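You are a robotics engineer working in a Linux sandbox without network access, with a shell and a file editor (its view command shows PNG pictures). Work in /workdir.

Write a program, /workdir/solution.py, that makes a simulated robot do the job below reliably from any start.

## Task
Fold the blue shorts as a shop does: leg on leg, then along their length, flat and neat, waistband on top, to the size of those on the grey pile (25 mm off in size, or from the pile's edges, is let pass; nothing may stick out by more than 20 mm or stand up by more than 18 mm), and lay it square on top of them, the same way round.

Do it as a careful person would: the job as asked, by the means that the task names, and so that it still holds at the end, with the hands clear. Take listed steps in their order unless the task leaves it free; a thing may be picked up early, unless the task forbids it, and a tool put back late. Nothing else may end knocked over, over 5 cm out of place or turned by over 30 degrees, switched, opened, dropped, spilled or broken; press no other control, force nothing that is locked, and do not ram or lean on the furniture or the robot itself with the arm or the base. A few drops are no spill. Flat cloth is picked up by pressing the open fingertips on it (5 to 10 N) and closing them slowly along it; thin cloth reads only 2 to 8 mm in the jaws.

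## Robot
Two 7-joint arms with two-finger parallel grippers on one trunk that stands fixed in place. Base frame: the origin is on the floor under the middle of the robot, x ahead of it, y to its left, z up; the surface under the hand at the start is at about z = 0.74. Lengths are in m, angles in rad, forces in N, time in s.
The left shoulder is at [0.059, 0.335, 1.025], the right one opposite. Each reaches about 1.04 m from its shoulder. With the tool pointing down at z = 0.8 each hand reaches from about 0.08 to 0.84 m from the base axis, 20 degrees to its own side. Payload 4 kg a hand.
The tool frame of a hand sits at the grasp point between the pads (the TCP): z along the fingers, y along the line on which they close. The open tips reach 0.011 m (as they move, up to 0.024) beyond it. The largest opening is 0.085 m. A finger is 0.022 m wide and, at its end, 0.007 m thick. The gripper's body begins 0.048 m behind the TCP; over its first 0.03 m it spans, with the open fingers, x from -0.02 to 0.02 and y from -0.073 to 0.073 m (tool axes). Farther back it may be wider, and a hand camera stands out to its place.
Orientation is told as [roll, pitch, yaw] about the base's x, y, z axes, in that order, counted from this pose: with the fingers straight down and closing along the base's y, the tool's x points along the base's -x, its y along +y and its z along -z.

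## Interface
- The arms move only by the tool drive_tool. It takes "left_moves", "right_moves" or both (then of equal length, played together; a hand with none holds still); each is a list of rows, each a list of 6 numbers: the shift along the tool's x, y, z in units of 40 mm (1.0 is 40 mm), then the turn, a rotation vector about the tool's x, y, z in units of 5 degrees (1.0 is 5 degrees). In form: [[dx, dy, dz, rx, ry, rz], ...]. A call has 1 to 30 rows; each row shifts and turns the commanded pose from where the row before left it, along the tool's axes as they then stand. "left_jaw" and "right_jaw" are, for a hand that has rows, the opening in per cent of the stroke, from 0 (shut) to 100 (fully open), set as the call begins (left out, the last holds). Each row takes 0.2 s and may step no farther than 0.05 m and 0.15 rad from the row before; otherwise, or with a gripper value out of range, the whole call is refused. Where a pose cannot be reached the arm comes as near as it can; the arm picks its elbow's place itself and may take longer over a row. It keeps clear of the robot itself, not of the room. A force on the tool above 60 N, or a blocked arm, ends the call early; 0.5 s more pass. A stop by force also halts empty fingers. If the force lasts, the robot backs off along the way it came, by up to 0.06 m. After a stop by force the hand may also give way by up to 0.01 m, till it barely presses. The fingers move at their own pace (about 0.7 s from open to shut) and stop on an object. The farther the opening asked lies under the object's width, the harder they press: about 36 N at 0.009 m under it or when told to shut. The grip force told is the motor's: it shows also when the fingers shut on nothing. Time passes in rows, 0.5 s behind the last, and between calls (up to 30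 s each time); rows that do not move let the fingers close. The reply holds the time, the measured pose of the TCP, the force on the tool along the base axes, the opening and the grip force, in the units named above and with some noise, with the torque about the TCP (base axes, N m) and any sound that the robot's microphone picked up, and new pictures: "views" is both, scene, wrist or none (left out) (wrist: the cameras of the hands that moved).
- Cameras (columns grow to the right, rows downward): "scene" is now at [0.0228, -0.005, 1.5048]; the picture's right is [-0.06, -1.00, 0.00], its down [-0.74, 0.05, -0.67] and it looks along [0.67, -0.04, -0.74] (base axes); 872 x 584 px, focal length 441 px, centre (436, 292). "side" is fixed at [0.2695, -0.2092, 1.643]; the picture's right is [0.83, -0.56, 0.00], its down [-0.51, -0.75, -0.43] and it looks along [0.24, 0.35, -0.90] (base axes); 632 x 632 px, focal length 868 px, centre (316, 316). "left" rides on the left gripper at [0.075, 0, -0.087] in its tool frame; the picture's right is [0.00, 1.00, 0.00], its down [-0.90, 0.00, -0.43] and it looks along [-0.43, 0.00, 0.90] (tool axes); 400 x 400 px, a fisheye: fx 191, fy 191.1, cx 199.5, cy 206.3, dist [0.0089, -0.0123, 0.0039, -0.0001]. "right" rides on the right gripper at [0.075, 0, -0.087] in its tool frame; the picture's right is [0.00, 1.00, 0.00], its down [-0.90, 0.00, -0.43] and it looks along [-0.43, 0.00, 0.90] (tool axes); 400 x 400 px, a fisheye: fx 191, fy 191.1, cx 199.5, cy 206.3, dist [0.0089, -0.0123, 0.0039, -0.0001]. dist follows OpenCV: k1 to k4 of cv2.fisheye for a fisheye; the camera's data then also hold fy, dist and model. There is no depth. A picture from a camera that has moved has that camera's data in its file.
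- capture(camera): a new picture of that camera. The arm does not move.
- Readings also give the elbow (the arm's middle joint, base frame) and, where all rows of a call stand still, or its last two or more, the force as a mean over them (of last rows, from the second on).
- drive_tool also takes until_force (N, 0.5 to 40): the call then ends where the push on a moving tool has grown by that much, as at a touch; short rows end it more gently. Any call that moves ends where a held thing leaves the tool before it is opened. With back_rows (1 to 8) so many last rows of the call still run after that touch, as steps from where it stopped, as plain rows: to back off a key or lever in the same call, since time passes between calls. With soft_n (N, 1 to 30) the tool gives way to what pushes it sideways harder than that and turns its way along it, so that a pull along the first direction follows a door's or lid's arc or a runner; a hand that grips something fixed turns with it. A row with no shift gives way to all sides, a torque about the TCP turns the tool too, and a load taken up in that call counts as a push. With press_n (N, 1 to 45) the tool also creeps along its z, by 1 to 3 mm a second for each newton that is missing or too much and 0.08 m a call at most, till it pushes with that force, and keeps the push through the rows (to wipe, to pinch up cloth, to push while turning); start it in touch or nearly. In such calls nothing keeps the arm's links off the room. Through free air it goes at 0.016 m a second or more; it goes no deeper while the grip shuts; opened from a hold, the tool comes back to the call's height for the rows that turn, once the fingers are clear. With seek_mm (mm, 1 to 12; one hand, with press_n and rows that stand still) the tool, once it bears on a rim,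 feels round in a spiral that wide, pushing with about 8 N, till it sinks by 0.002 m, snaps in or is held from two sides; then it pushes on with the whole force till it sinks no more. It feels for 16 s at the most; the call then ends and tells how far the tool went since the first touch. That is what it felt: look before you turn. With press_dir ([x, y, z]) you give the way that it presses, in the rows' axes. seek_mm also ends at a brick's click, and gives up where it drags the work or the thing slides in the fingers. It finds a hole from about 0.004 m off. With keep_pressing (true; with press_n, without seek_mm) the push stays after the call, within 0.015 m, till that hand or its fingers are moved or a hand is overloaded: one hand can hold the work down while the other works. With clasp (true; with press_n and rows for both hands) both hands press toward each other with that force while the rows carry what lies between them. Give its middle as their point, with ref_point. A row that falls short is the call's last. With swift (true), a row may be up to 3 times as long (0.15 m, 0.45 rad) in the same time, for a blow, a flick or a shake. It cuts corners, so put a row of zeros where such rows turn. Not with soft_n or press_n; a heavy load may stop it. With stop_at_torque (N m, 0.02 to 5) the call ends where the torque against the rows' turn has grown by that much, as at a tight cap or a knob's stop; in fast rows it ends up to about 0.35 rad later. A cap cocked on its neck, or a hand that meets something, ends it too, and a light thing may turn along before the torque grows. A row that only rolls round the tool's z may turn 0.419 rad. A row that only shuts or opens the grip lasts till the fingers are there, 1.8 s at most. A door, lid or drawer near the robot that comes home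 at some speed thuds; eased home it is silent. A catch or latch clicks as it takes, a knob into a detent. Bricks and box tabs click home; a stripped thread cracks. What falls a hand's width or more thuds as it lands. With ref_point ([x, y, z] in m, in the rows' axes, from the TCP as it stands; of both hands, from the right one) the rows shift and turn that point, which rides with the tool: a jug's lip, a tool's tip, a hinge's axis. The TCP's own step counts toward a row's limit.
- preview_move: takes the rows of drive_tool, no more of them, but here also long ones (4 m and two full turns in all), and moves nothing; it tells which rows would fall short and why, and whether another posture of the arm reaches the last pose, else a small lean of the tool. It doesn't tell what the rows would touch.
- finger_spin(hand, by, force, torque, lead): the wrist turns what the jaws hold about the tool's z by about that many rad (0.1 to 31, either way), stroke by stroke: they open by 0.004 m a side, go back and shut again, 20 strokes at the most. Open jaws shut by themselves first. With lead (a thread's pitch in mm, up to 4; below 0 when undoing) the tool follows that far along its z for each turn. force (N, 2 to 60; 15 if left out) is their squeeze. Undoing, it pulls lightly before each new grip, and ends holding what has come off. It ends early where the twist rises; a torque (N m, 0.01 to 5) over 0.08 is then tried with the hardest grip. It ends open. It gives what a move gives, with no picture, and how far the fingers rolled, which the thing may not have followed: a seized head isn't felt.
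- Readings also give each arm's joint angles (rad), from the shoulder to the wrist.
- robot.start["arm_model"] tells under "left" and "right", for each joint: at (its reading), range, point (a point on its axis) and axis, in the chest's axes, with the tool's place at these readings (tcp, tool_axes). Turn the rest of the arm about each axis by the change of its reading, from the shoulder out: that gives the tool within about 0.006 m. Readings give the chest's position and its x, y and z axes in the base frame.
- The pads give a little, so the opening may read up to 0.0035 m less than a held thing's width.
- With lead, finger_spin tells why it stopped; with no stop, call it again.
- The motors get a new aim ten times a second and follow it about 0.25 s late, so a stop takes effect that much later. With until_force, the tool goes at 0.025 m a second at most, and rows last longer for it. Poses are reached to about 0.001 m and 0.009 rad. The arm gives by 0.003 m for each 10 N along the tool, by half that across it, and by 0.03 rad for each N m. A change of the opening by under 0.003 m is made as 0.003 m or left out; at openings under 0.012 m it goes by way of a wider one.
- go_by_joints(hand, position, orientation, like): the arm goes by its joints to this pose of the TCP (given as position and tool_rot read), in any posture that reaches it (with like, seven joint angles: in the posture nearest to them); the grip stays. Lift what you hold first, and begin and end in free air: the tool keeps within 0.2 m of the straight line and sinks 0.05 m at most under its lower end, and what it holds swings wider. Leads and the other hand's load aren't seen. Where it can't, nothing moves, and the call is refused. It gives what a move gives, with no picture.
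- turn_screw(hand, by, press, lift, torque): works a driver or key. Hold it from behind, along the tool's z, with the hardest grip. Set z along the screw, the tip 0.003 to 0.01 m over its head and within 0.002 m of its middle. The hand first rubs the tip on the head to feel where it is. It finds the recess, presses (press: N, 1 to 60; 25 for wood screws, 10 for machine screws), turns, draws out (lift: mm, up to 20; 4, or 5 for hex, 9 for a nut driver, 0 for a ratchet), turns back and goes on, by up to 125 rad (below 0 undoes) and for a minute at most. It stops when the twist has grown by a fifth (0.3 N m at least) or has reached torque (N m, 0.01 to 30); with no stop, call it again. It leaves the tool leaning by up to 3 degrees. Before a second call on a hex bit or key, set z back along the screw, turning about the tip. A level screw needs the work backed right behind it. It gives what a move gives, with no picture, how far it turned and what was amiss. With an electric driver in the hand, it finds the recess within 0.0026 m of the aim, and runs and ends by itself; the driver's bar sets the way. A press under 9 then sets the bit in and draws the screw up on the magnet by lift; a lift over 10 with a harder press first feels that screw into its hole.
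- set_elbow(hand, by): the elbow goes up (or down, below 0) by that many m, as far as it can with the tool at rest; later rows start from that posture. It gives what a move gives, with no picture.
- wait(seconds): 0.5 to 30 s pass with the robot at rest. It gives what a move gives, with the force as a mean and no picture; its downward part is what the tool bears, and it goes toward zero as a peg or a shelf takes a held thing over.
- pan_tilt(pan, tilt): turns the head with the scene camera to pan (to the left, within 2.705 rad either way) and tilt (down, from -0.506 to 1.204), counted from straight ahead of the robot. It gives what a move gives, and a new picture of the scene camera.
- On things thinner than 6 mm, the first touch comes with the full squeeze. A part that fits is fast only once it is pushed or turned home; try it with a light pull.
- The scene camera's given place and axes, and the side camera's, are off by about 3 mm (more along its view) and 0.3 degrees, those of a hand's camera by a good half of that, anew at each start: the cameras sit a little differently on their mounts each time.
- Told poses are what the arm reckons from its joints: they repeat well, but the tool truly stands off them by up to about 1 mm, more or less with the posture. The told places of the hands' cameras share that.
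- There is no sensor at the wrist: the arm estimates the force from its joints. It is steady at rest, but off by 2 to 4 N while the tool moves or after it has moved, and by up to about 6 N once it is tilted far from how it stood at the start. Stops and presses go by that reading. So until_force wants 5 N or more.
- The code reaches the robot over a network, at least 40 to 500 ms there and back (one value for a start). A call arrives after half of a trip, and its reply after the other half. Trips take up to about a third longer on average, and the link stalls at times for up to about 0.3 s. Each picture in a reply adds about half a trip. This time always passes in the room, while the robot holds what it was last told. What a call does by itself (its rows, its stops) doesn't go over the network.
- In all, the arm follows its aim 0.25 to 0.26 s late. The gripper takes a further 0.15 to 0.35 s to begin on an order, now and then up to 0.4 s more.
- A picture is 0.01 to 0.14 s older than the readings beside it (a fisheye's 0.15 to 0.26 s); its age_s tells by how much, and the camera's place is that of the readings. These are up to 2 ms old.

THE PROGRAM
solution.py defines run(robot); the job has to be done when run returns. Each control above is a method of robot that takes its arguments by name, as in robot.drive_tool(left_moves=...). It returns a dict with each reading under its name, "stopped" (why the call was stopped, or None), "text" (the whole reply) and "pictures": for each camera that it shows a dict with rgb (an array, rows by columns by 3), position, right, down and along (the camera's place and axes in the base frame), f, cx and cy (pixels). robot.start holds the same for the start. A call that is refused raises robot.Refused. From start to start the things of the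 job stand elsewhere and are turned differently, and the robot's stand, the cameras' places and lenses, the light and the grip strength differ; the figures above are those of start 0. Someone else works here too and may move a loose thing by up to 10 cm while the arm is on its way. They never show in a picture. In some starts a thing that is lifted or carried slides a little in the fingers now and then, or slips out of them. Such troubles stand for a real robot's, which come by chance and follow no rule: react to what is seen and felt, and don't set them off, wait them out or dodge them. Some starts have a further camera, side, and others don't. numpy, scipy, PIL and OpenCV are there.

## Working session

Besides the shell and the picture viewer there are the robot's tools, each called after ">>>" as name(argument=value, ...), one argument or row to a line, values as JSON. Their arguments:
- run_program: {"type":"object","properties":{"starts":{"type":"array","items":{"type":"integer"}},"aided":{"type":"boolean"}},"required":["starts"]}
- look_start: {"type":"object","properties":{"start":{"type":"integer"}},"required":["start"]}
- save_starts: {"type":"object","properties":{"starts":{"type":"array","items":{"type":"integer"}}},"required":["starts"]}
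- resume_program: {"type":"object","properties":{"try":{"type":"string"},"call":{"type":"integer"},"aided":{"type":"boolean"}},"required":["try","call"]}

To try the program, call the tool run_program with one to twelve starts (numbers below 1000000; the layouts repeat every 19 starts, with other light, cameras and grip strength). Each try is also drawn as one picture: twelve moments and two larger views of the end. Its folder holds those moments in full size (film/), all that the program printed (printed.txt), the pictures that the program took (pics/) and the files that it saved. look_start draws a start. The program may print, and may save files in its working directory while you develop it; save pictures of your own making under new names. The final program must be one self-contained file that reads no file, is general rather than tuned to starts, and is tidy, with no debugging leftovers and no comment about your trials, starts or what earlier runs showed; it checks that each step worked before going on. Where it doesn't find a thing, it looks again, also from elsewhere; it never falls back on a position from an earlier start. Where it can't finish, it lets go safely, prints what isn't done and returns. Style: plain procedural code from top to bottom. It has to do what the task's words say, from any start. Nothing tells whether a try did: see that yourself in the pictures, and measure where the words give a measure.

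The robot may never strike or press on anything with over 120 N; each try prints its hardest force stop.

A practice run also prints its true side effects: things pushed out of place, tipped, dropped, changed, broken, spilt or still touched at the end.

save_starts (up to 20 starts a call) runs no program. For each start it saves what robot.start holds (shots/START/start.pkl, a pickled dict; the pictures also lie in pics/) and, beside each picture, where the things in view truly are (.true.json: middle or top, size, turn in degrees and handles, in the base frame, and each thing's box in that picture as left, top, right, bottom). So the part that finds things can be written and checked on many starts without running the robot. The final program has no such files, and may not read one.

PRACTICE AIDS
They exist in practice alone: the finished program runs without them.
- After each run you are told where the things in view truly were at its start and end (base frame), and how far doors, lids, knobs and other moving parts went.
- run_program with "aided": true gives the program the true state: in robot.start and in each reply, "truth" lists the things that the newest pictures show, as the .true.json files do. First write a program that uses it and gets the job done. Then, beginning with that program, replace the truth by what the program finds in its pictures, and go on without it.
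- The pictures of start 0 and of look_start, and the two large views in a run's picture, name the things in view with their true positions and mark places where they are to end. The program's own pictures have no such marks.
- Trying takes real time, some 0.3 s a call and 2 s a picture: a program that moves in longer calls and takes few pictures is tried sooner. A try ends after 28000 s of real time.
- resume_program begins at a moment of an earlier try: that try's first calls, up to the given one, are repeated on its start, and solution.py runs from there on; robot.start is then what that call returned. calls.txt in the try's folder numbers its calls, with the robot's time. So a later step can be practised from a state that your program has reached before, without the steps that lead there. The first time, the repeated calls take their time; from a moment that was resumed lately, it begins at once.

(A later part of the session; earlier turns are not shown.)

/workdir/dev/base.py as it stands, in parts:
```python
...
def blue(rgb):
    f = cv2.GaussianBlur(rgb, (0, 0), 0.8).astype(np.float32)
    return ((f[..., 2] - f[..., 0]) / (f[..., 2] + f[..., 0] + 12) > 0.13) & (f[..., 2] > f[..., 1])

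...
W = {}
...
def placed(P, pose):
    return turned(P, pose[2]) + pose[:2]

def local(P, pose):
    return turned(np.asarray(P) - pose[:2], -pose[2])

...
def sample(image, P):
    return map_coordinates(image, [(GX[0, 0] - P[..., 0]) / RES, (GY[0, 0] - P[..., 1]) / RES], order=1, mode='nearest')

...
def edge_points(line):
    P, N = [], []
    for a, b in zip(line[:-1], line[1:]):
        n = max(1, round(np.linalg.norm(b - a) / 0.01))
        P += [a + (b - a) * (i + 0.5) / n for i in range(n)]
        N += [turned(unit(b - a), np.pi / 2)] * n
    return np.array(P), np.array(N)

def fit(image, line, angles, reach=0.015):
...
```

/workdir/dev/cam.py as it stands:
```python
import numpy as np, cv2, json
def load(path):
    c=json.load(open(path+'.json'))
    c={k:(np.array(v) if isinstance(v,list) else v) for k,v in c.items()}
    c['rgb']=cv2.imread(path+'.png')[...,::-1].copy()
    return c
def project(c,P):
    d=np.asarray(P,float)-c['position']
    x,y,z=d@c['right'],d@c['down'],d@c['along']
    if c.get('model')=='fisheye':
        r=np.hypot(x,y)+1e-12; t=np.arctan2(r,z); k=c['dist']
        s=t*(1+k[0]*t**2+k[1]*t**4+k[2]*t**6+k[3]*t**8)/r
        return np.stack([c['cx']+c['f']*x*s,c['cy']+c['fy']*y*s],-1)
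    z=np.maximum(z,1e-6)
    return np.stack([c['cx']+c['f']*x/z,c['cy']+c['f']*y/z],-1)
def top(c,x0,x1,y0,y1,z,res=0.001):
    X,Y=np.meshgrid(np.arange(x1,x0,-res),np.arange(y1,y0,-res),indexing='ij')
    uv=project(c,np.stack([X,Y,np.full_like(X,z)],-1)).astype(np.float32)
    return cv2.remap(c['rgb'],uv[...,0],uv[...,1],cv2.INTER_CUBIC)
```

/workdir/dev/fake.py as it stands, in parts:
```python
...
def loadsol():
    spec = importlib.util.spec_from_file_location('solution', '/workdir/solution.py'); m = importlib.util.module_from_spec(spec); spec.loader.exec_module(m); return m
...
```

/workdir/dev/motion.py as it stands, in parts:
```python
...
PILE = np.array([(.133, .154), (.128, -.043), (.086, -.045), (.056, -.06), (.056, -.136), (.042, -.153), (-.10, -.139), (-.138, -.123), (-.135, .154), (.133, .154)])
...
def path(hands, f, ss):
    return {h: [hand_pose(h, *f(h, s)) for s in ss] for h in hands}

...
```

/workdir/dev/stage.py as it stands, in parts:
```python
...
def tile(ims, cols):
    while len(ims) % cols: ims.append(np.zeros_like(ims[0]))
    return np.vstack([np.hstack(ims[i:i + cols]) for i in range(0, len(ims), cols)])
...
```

View /workdir/dev/v.png

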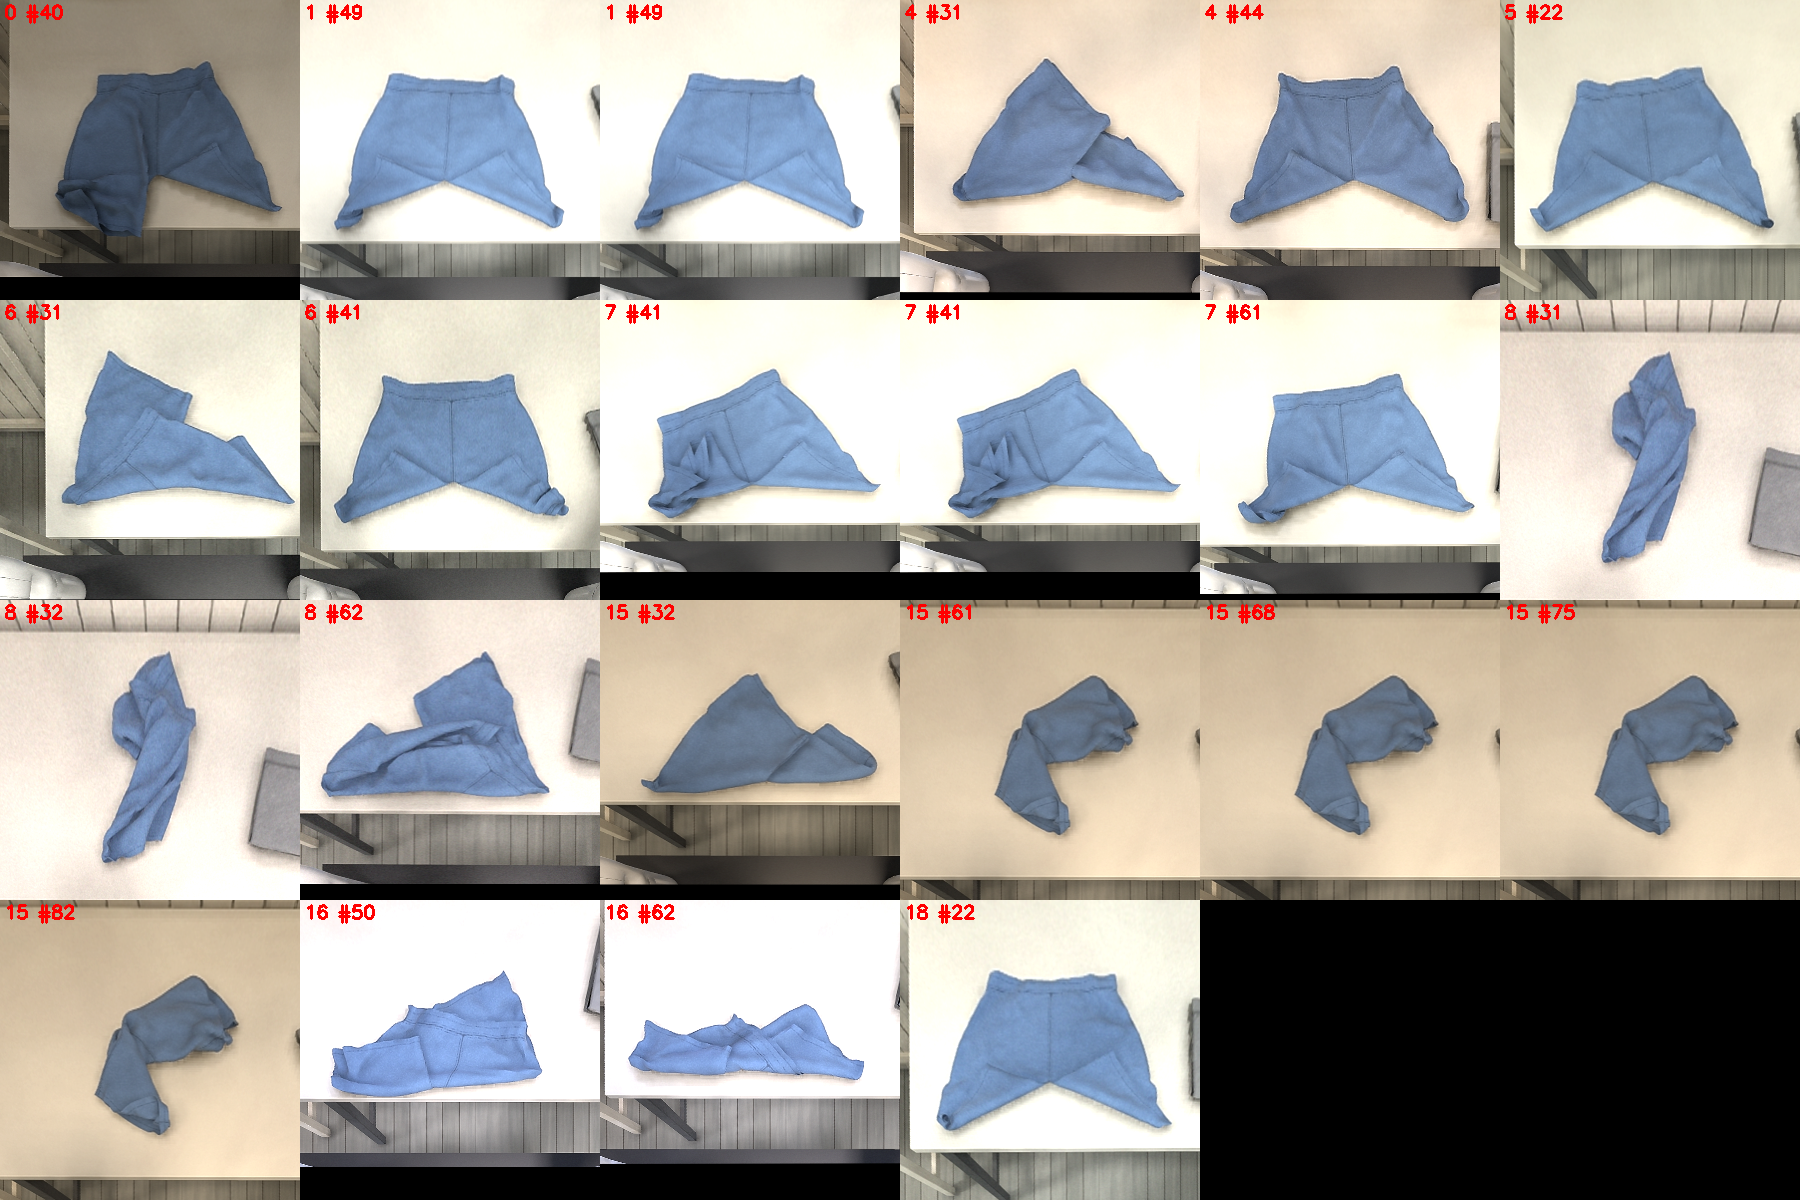

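View /workdir/dev/v2.png

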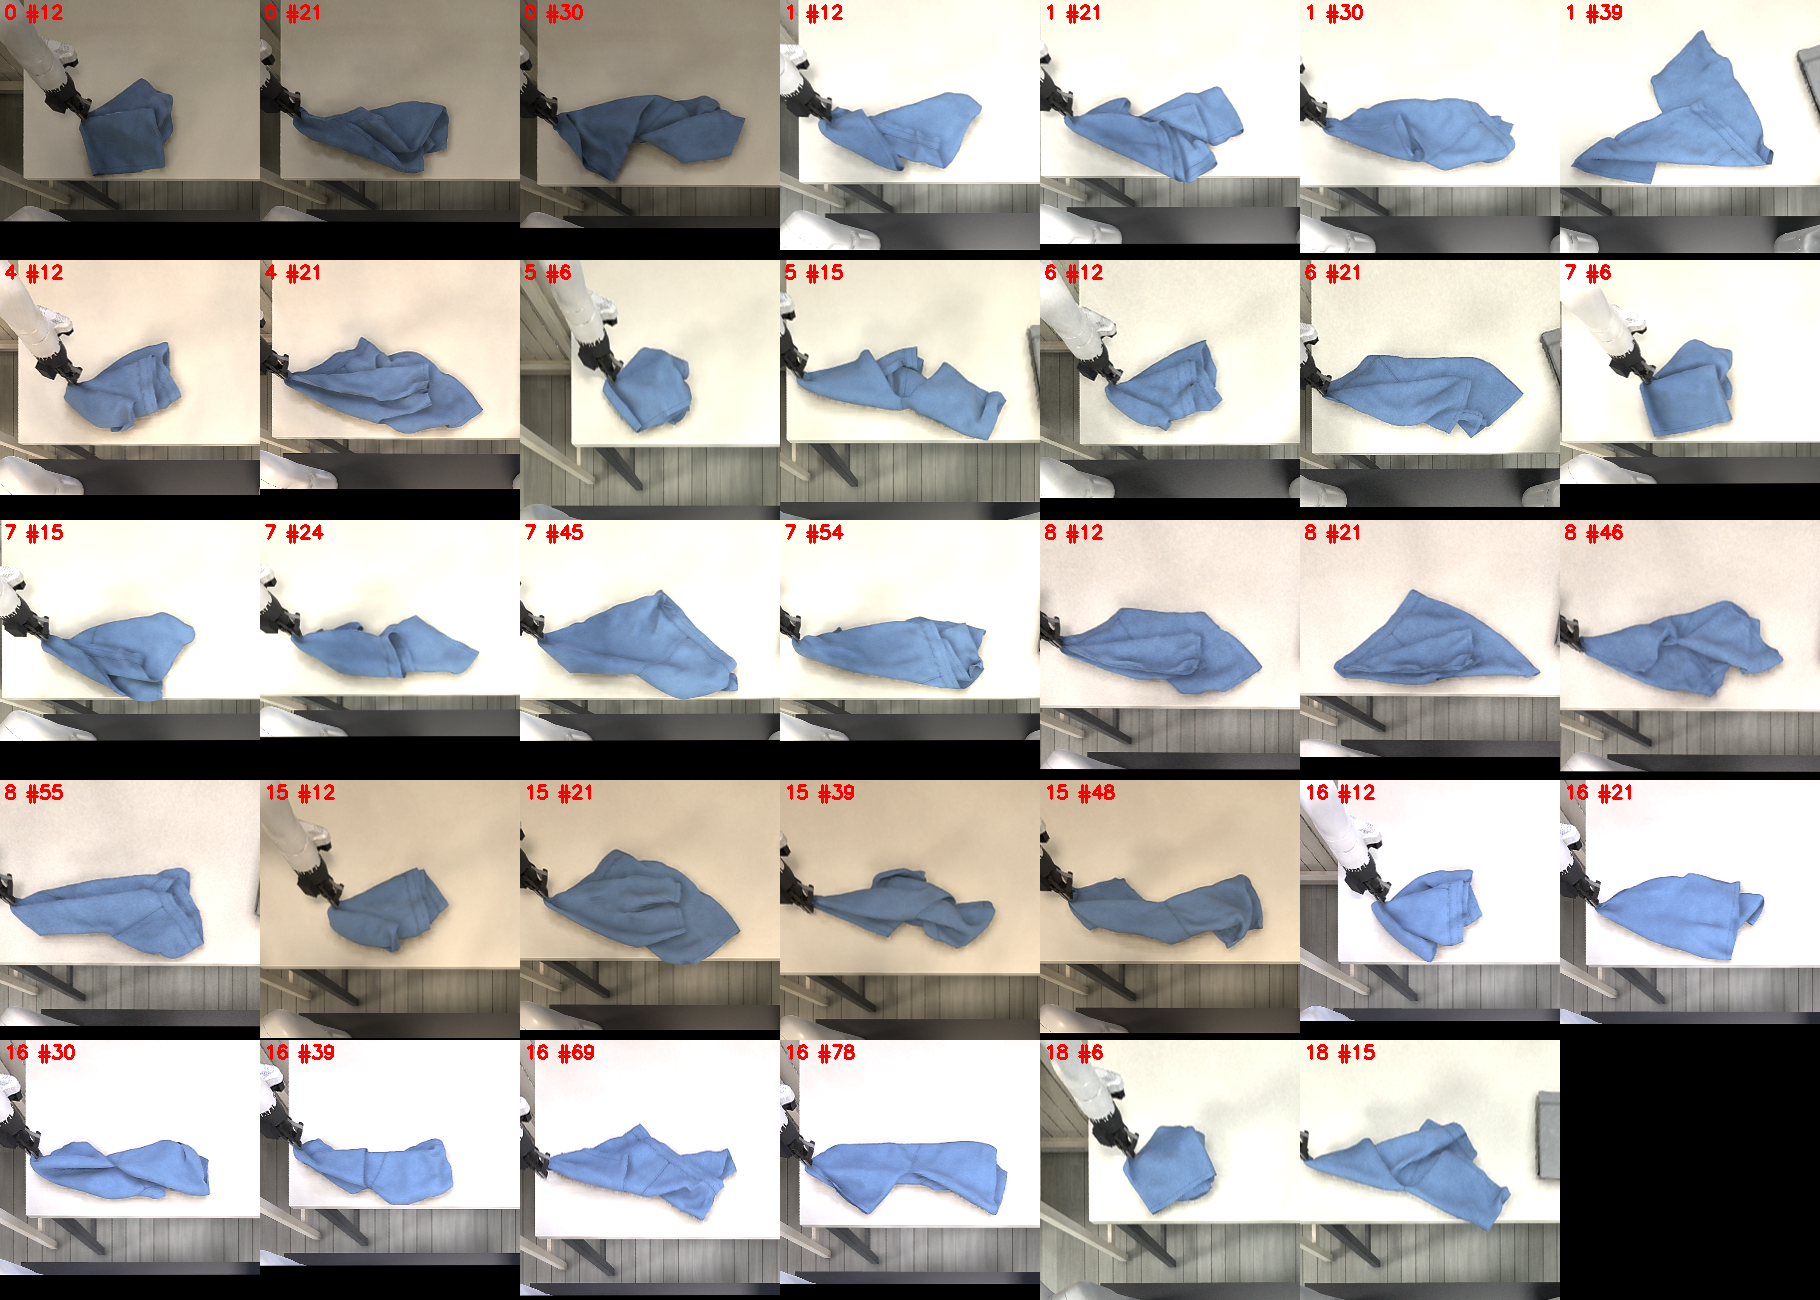

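```bash
cd /workdir; cat > dev/t_pile2.py <<'EOF'
import sys, glob; sys.path.insert(0, '/workdir/dev')
from fake import *
import cam
from stage import tile
m = loadsol()
piles = {0:(.49,-.463,-97),1:(.601,-.548,-71),9:(.588,-.185,-79),10:(.711,-.601,-96),11:(.648,-.611,-98),12:(.638,-.619,-107),13:(.643,-.095,-84),14:(.689,-.47,-66),16:(.646,-.542,-101),17:(.475,-.107,-112)}
ims=[]
for s, (x, y, a) in list(piles.items())[::3]:
    pose=np.array([x,y,np.radians(a+90)])
    fs=sorted(glob.glob('runs/010_start%d/pics/*right.png'%s))[1:]+sorted(glob.glob('runs/010_start%d/pics/*scene.png'%s))[-1:]
    for f in fs:
        c=cam.load(f[:-4])
        g=np.arange(0.22,-0.22,-0.001); X,Y=np.meshgrid(g,g,indexing='ij')
        P=m.placed(np.stack([X,Y],-1),pose)
        uv=m.project(c,np.concatenate([P,np.full(X.shape+(1,),0.762)],-1)).astype(np.float32)
        t=cv2.remap(c['rgb'],uv[...,0],uv[...,1],cv2.INTER_CUBIC)
        cv2.polylines(t,[np.round((0.22-m.PILE[:,::-1])*1000).astype(np.int32)],True,(255,0,0))
        ims.append(t)
cv2.imwrite('dev/v.png', tile(ims,4)[..., ::-1])
EOF
python3 dev/t_pile2.py
```

```text
(no output)
```

View /workdir/dev/v.png

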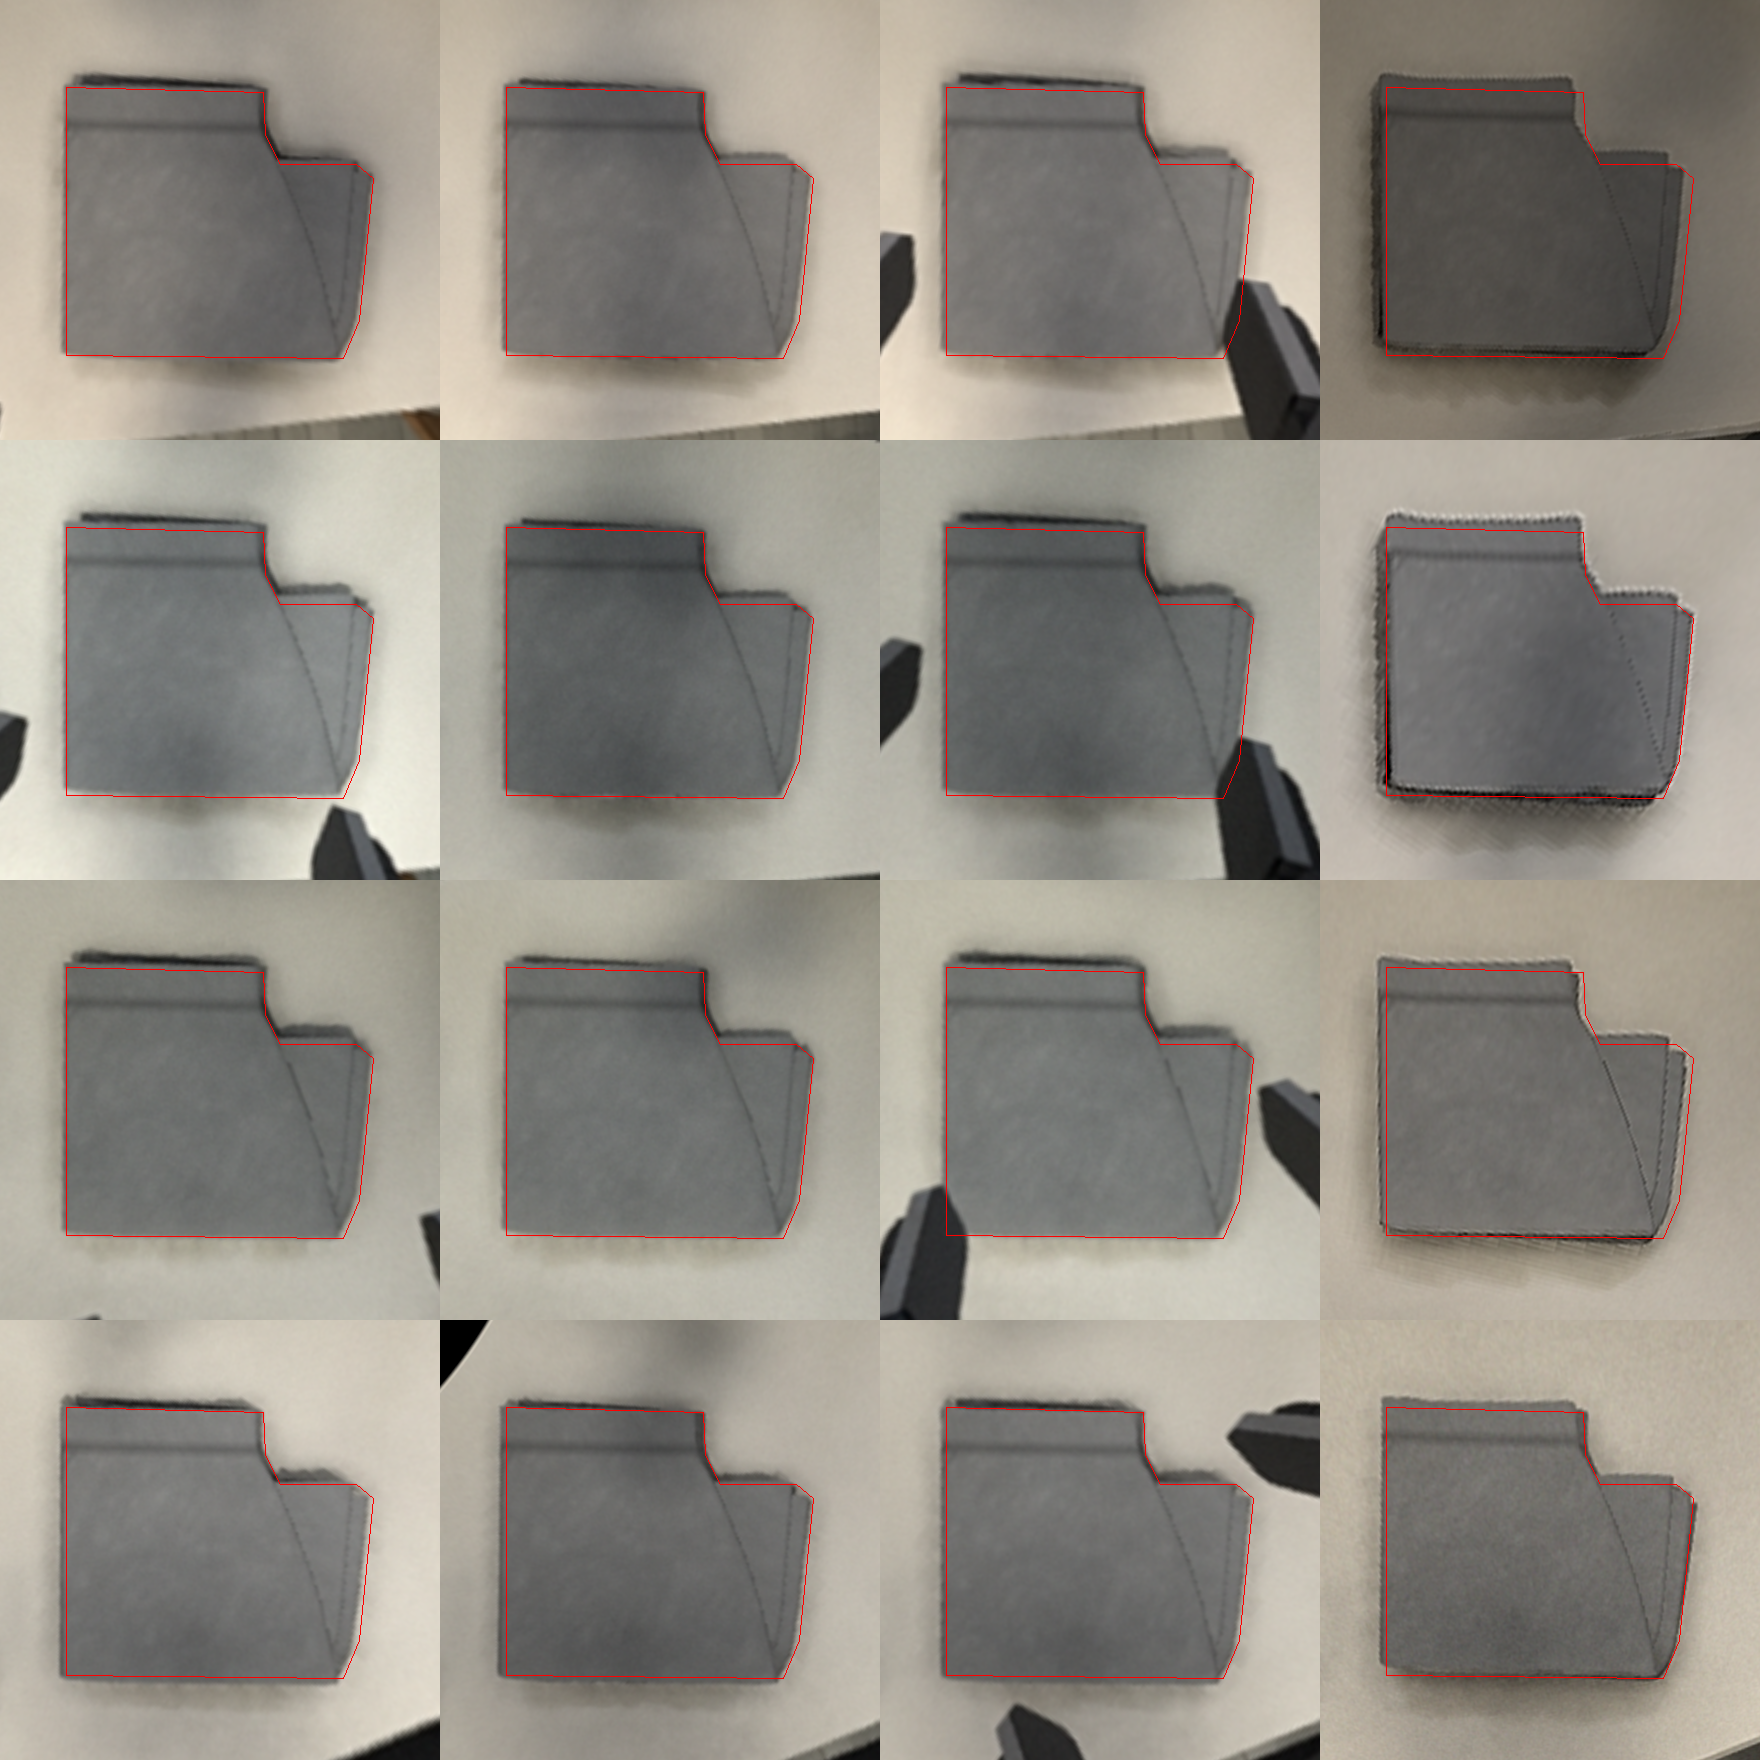

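```bash
cd /workdir; cat > dev/t_pile3.py <<'EOF'
import sys, glob; sys.path.insert(0, '/workdir/dev')
from fake import *
import cam
m = loadsol()
piles = {0:(.49,-.463,-97),1:(.601,-.548,-71),9:(.588,-.185,-79),10:(.711,-.601,-96),11:(.648,-.611,-98),12:(.638,-.619,-107),13:(.643,-.095,-84),14:(.689,-.47,-66),16:(.646,-.542,-101),17:(.475,-.107,-112),3:(.586,-.747,-105),2:(.15,-.85,-130)}
PILE = np.array([(.136, .155), (.131, -.045), (.086, -.047), (.064, -.06), (.062, -.136), (.046, -.153), (-.10, -.139), (-.136, -.123), (-.135, .156), (.136, .155)])
def greyness(c):
    t = m.top(c, 0.762); W = m.W
    g = np.log(t.astype(np.float32).mean(2) + 8)
    U = m.uv(np.stack([m.GX, m.GY], -1))
    on = (abs(U[..., 0] - W['near'] - 0.37) < 0.36) & (abs(U[..., 1] - W['left'] + 0.75) < 0.73) & (t.max(2) > 0) & ~m.blue(t)
    level = cv2.blur(cv2.dilate(cv2.medianBlur(g, 5) * on, np.ones((41, 41), np.uint8)), (9, 9))
    d = np.median(g[on]) - g
    return np.where(on & (d < 1.3), np.clip(d, -0.3, 0.8), 0)
for s, (x, y, a) in piles.items():
    true=np.array([x,y,np.radians(a+90)])
    l=[l for l in open('runs/010_start%d/log.txt'%s) if 'PILE' in l][0]
    m.W.update(eval(l[l.index('{'):l.index('}')+1]))
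    out=[]
    for f in sorted(glob.glob('runs/010_start%d/pics/*scene.png'%s))[1:]+sorted(glob.glob('runs/010_start%d/pics/*right.png'%s))[1:]:
        c=cam.load(f[:-4]); d=greyness(c)
        pose, sc = m.fit(d, PILE, m.W['a'] + np.radians(np.arange(-45, 46, 5)), 0.006)
        P,N=m.edge_points(PILE); soft=cv2.GaussianBlur(d.astype(np.float32),(0,0),1.5)
        con=m.sample(soft,m.placed(P-0.008*N,pose))-m.sample(soft,m.placed(P+0.008*N,pose))
        e = m.local(pose[:2], true)
        out.append('%4.0f %4.0f %5.1f %.2f %.2f'%(*(e*1000), np.degrees(pose[2]) - a - 90, sc, np.percentile(con,30)))
    print('%2d'%s,' | '.join(out))
EOF
python3 dev/t_pile3.py
```

```text
 0   -7   18  -0.2 0.25 0.25 |   -1   14  -0.0 0.23 0.20 |   -3   12   0.5 0.22 0.14 |    8    1  -1.3 0.26 0.31 |    4    2  -0.8 0.27 0.33 |   10    3  -0.5 0.27 0.30
 1    4   14   0.2 0.24 0.27 |    5   10   0.4 0.25 0.30 |    6    9   0.6 0.25 0.31 |   11    1  -0.7 0.24 0.22 |    5    3  -0.4 0.28 0.32 |    9    1  -0.7 0.27 0.24
 9   -5    9   0.1 0.25 0.28 |   -5    9   0.1 0.25 0.30 |   -6    9   0.0 0.25 0.28 |   14    2  -0.2 0.32 0.34 |    7    2  -0.4 0.31 0.34 |   14    3  -0.4 0.29 0.21
10    1   10  -0.6 0.23 0.24 |    8    7  -0.9 0.22 0.24 |  -22    8  -0.1 0.20 0.16 |   12    1  -0.2 0.28 0.32 |    5    1  -0.3 0.28 0.34 |   12    1  -0.2 0.28 0.33
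11   -1   15  -1.0 0.24 0.20 |    1    6  -0.4 0.23 0.16 |    1    6   0.2 0.23 0.13 |   15    1  -0.6 0.29 0.25 |    9    3  -0.4 0.30 0.34 |   16    1  -0.4 0.26 0.20
12  -11   -2   0.2 0.19 0.17 |   -8   -3  -0.0 0.18 0.16 |   -8   -3   0.3 0.19 0.17 |    7    3  -1.8 0.28 0.29 |    1    4  -1.3 0.28 0.31 |    7    3  -2.0 0.25 0.19
13   -8    8  -0.5 0.21 0.21 |   -8    8  -0.3 0.20 0.19 |   -6    7  -0.5 0.21 0.22 |   12    2  -0.5 0.30 0.31 |    7    1  -0.9 0.28 0.31 |   12    2  -0.6 0.27 0.23
14    1   11   0.2 0.19 0.16 |   -0   10   0.2 0.22 0.21 |   -0   10   0.5 0.22 0.19 |   12   -1  -0.6 0.29 0.31 |    8    1  -0.3 0.26 0.27 |   13   -1  -0.3 0.27 0.25
16  -20   11   0.3 0.23 0.16 |  -19    8   0.3 0.22 0.16 |  -19    8   0.3 0.22 0.17 |   15    2  -0.8 0.27 0.32 |   10    3  -0.5 0.25 0.31 |   14    3  -0.8 0.25 0.29
17   -3    0  -2.0 0.21 0.21 |   -3    1  -1.5 0.21 0.22 |   -2    0  -1.8 0.20 0.22 |    7    5  -0.4 0.29 0.32 |    4    4  -0.8 0.28 0.32 |    6    3  -0.2 0.29 0.31
 3   -6   16  -2.0 0.17 0.13 |   -2   10  -0.7 0.18 0.08 |   -1    9  -0.5 0.17 0.05 |  330  124 -35.9 0.14 0.00 |  345  147 -38.1 0.14 0.00 |  386  137 -28.6 0.14 0.00
 2  -37  -18  -2.2 0.14 0.00 |  -30  -22  -3.6 0.11 -0.00 |  400  413  -4.8 0.09 0.01 |  -32  -24  -4.6 0.10 -0.00 |  174 -134  28.8 0.21 0.00 |   -4  -24  -2.3 0.16 -0.00 |  242 -128  26.8 0.19 0.00
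```

```bash
cd /workdir; grep -A24 "STATE wide" runs/009_start18/log.txt | grep -v TRUTH | cut -c1-270; grep -B12 -A2 "held thing left" runs/009_start8/log.txt runs/009_start15/log.txt | grep -v TRUTH | cut -d- -f2- | cut -c1-330
```

```text
[31| 87.6| 892] STATE wide 0.178 [0.848, 0.094, 3.127] 0.9839987
[32| 90.9| 898]   drive 9 left_ja=42 right_j=42 swift=True views=wrist  ('l', [0.84, 0.247, 0.855, 0.279, -0.287, -0.8], [-0.6, -0.9, 0.0], 0.0369, [-0.2, -1.1, 0.6]) ('r', [0.832, -0.065, 0.855, 0.344, 0.335, 0.771], [1.8, -1.3, -0.7], 0.0359, [0.0, -1.0, 0.3])
[32| 90.9| 898] pinch ('left', [0.854, 0.262], [0.854, 0.262]) ('right', [0.847, -0.079], [0.847, -0.079])
[33| 92.7| 906]   drive 3   ('l', [0.84, 0.247, 0.77, 0.279, -0.287, -0.8], [-0.5, -0.9, 2.3], 0.0369, [-0.2, -1.1, 0.5]) ('r', [0.832, -0.065, 0.77, 0.344, 0.335, 0.771], [0.3, 0.7, 6.6], 0.0365, [0.0, -1.0, 0.2])
[34| 93.9| 919]   drive 2 press_n=7  ('l', [0.84, 0.247, 0.766, 0.276, -0.287, -0.794], [-1.8, 0.0, 5.0], 0.0372, [-0.2, -1.1, 0.5]) ('r', [0.832, -0.063, 0.767, 0.341, 0.331, 0.77], [-0.3, 0.0, 7.8], 0.0365, [0.0, -1.0, 0.2])
[35| 95.5| 939]   drive 1 press_n=7 left_ja=0 right_j=0 views=wrist  ('l', [0.839, 0.245, 0.767, 0.277, -0.292, -0.795], [-2.6, -2.0, 6.4], 0.0008, [-0.2, -1.1, 0.5]) ('r', [0.832, -0.061, 0.768, 0.341, 0.334, 0.778], [-0.2, 2.1, 8.0], 0.0, [0.0, -1.0, 0.2])
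[35| 95.5| 939] LOST missed
[36| 99.1| 973]   drive 1 left_ja=47 right_j=47  ('l', [0.839, 0.245, 0.767, 0.277, -0.292, -0.795], [-0.6, -0.7, -1.2], 0.0401, [-0.2, -1.1, 0.5]) ('r', [0.832, -0.061, 0.768, 0.341, 0.334, 0.778], [1.5, -0.1, -0.1], 0.0401, [0.0, -1.0, 0.3])
[37|100.5| 987]   drive 2 views=wrist  ('l', [0.828, 0.256, 0.853, 0.277, -0.292, -0.795], [-0.8, 0.3, -0.9], 0.0401, [-0.3, -1.1, 0.5]) ('r', [0.819, -0.074, 0.853, 0.341, 0.334, 0.778], [1.6, -1.5, -0.4], 0.0401, [-0.0, -1.0, 0.2])
[38|103.5| 996]   drive 9 swift=True views=scene  ('l', [0.38, 0.57, 1.08, 0.0, 0.0, 0.0], [-0.6, 0.3, -1.4], 0.0401, [-1.5, -1.3, 0.2]) ('r', [0.38, -0.57, 1.08, 0.0, 0.0, 0.0], [0.1, 0.1, -1.4], 0.0401, [-1.5, -1.3, 0.2])
[38|103.5| 996] STATE None 0.177 [0.851, 0.091, 3.119] 0.9951545
[39|106.8|1001]   drive 9 left_ja=42 right_j=42 swift=True views=wrist  ('l', [0.84, 0.253, 0.855, 0.276, -0.289, -0.808], [-1.1, 0.3, -1.2], 0.0359, [-0.2, -1.1, 0.6]) ('r', [0.834, -0.071, 0.855, 0.347, 0.332, 0.763], [-0.3, 0.5, -1.8], 0.0359, [0.0, -1.0, 0.3])
[39|106.8|1001] pinch ('left', [0.854, 0.268], [0.831, 0.273]) ('right', [0.849, -0.085], [0.823, -0.083])
[40|108.7|1010]   drive 3   ('l', [0.819, 0.257, 0.77, 0.221, -0.231, -0.808], [-0.9, -1.1, 3.8], 0.0365, [-0.2, -1.0, 0.5]) ('r', [0.81, -0.068, 0.77, 0.289, 0.276, 0.763], [-0.2, 0.0, 4.1], 0.0359, [0.0, -1.0, 0.2])
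[41|109.9|1021]   drive 2 press_n=7  ('l', [0.82, 0.259, 0.768, 0.222, -0.231, -0.811], [-1.5, -0.4, 5.2], 0.0365, [-0.2, -1.0, 0.5]) ('r', [0.81, -0.071, 0.768, 0.288, 0.277, 0.758], [-0.9, -0.1, 6.3], 0.0365, [0.0, -1.0, 0.2])
[42|112.5|1061]   drive 1 press_n=7 left_ja=0 right_j=0 views=wrist  ('l', [0.82, 0.255, 0.769, 0.223, -0.23, -0.816], [-1.5, -2.7, 6.5], 0.004, [-0.2, -1.0, 0.5]) ('r', [0.811, -0.068, 0.769, 0.289, 0.278, 0.76], [1.0, 0.8, 6.9], 0.0032, [0.0, -1.0, 0.2])
[43|116.7|1120]   drive 15 swift=True  ('l', [0.911, 0.242, 1.223, 1.014, -0.11, -1.59], [2.2, -2.3, -1.8], 0.0036, [-0.2, -1.0, 1.1]) ('r', [0.911, -0.063, 1.22, 1.086, 0.347, 1.557], [0.0, 1.5, 1.1], 0.0029, [0.0, -1.0, 0.8])
[44|118.1|1135]   drive 3   ('l', [0.911, 0.249, 1.223, 1.015, -0.102, -1.59], [1.4, -4.9, -1.9], 0.0036, [-0.2, -1.0, 1.1]) ('r', [0.911, -0.069, 1.221, 1.06, 0.33, 1.557], [1.3, 3.9, 2.0], 0.0029, [0.1, -1.0, 0.8])
[30| 85.5| 890]   drive 2   ('l', [0.38, 0.457, 0.879, -0.028, -0.011, 0.185], [-2.7, 1.1, -2.8], 0.04, [-1.1, -1.0, -0.5]) ('r', [0.373, -0.154, 0.879, 0.0, 0.0, 1.489], [-0.9, 1.1, 0.0], 0.0405, [-0.3, -1.2, 0.1])
[31| 88.1| 899]   drive 7 swift=True views=scene  ('l', [0.38, 0.57, 1.08, 0.0, 0.0, 0.0], [-2.0, 1.5, -2.5], 0.04, [-1.5, -1.3, 0.2]) ('r', [0.38, -0.57, 1.08, 0.0, 0.0, 0.0], [-0.6, 0.7, -0.3], 0.04, [-1.2, -0.7, 0.5])
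[31| 88.1| 899] STATE wide 0.11 [0.569, 0.06, 2.714] 0.687971
[32| 91.5| 905]   drive 7 right_j=53 left_ja=53 swift=True views=wrist  ('r', [0.383, -0.164, 0.852, -0.0, 0.0, -0.266], [-1.2, 0.9, -1.0], 0.0452, [0.0, -0.6, -1.2]) ('l', [0.624, 0.22, 0.852, -0.0, 0.0, -1.433], [-1.4, 2.3, -1.0], 0.0452, [-0.3, -1.1, 0.6])
[32| 91.5| 905] pinch ('right', [0.378, -0.182], [0.382, -0.183]) ('left', [0.642, 0.222], [0.64, 0.229])
[33| 93.5| 912]   drive 3   ('r', [0.387, -0.165, 0.767, -0.0, 0.0, -0.266], [0.5, 2.4, 4.9], 0.0455, [0.1, -0.5, -1.4]) ('l', [0.622, 0.227, 0.767, -0.0, 0.0, -1.433], [-1.8, 1.7, 5.9], 0.0455, [-0.3, -1.1, 0.6])
[34| 94.7| 923]   drive 2 press_n=7  ('r', [0.386, -0.166, 0.765, 0.004, 0.001, -0.269], [0.4, 2.3, 6.9], 0.0455, [0.1, -0.5, -1.4]) ('l', [0.621, 0.227, 0.764, -0.004, -0.003, -1.435], [-1.7, 1.8, 6.1], 0.0455, [-0.3, -1.1, 0.6])
[35|100.7| 999]   drive 1 press_n=7 right_j=0 left_ja=0  ('r', [0.387, -0.164, 0.767, 0.003, -0.001, -0.266], [0.8, 3.5, 6.9], 0.0035, [0.1, -0.5, -1.4]) ('l', [0.62, 0.225, 0.767, -0.002, -0.003, -1.439], [-3.4, -1.5, 7.0], 0.0035, [-0.3, -1.1, 0.6])
[36|104.7|1063]   drive 14 swift=True  ('l', [0.86, 0.372, 1.197, 0.809, 0.038, -1.173], [-1.3, 0.2, -1.4], 0.0032, [-0.4, -1.1, 0.9]) ('r', [0.856, -0.086, 1.195, 0.859, 0.269, -0.0], [1.8, 3.9, -1.1], 0.0032, [0.1, -0.7, -0.5])
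[37|106.1|1076]   drive 3   ('l', [0.86, 0.387, 1.197, 0.808, 0.053, -1.173], [0.1, -2.3, -0.8], 0.0032, [-0.4, -1.1, 0.9]) ('r', [0.856, -0.101, 1.196, 0.835, 0.246, -0.0], [0.6, 7.2, -2.9], 0.0035, [0.1, -0.7, -0.5])
1.171], [-1.5, 1.4, 0.0], 0.0, [-0.4, -1.1, 0.9]) ('r', [0.856, -0.117, 1.192, 0.833, 0.226, 0.002], [2.2, 1.5, -3.9], 0.0032, [0.1, -0.7, -0.5])
runs/009_start8/log.txt:[38|107.6|1095] LOST stopped in row 3 (left hand): the held thing left the tool; the commanded pose is now the measured one
[39|110.1|1122]   drive 8 swift=True  ('l', [0.38, 0.57, 1.08, 0.0, 0.0, 0.0], [0.0, 1.7, -0.7], 0.0, [-1.4, -1.2, 0.2])
[40|113.8|1168]   drive 14   ('r', [0.466, 0.15, 0.834, 0.0, 0.0, 0.002], [0.4, 0.9, 0.9], 0.0032, [0.6, -0.6, -1.2])
-
[47|116.9|1257]   drive 23   ('l', [0.492, 0.455, 0.804, 0.0, 0.0, -0.03], [0.0, -2.9, 0.1], 0.0029, [-0.9, -1.0, -0.5])
[48|116.9|1260] tip [0.466, -0.133] 0.588
[49|119.4|1285]   drive 7 right_j=53 swift=True views=wrist  ('r', [0.471, -0.115, 0.852, -0.0, -0.0, 1.334], [1.0, -0.6, -0.8], 0.0451, [-0.1, -1.1, 0.1])
[49|119.4|1285] pinch ('right', [0.466, -0.133], [0.477, -0.115])
[50|120.7|1299]   drive 3   ('r', [0.482, -0.098, 0.767, -0.0, -0.0, 1.334], [-0.5, -0.8, 6.2], 0.0456, [-0.0, -1.0, 0.0])
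[51|121.7|1308]   drive 2 press_n=7  ('r', [0.481, -0.099, 0.766, -0.004, -0.006, 1.336], [-0.2, -0.9, 6.3], 0.0456, [-0.0, -1.0, 0.0])
[52|127.2|1370]   drive 1 press_n=7 right_j=0  ('r', [0.481, -0.098, 0.769, -0.002, -0.001, 1.334], [0.0, -0.6, 6.7], 0.0061, [-0.1, -1.0, 0.0])
[53|130.7|1443]   drive 13 swift=True  ('l', [0.865, 0.351, 1.197, 0.81, 0.016, -0.02], [-0.4, -2.8, -2.5], 0.0029, [-0.3, -1.0, -0.3]) ('r', [0.865, -0.205, 1.196, 0.829, 0.134, 1.344], [1.9, 0.0, -2.8], 0.0051, [-0.1, -1.1, 0.8])
[54|131.9|1458]   drive 3   ('l', [0.865, 0.366, 1.197, 0.809, 0.031, -0.02], [0.6, -3.6, -1.9], 0.0029, [-0.3, -1.0, -0.2]) ('r', [0.865, -0.22, 1.196, 0.832, 0.119, 1.344], [1.6, 0.6, -2.3], 0.0051, [-0.2, -1.1, 0.9])
[55|133.1|1477]   drive 3   ('l', [0.865, 0.379, 1.197, 0.809, 0.044, -0.02], [-0.9, -6.5, -1.9], 0.0029, [-0.3, -1.0, -0.2]) ('r', [0.865, -0.232, 1.196, 0.833, 0.106, 1.344], [0.3, 3.9, -0.8], 0.0051, [-0.2, -1.1, 0.9])
0.012], [0.5, -0.3, -1.9], 0.0029, [-0.3, -1.0, -0.2]) ('r', [0.687, -0.232, 1.0, 0.033, -0.004, 1.344], [1.6, -0.5, -0.9], 0.0, [-0.1, -1.1, 0.9])
runs/009_start15/log.txt:[56|135.1|1521] LOST stopped in row 7 (right hand): the held thing left the tool; the commanded pose is now the measured one
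[57|137.0|1548]   drive 6 swift=True  ('r', [0.38, -0.57, 1.08, 0.0, 0.0, 0.0], [0.9, 0.7, -0.2], 0.0, [-1.4, -1.1, 0.3])
[58|139.6|1600]   drive 10   ('l', [0.472, 0.075, 0.834, 0.0, -0.0, -0.012], [1.1, -0.6, 0.1], 0.0029, [0.0, -0.9, -1.2])
```

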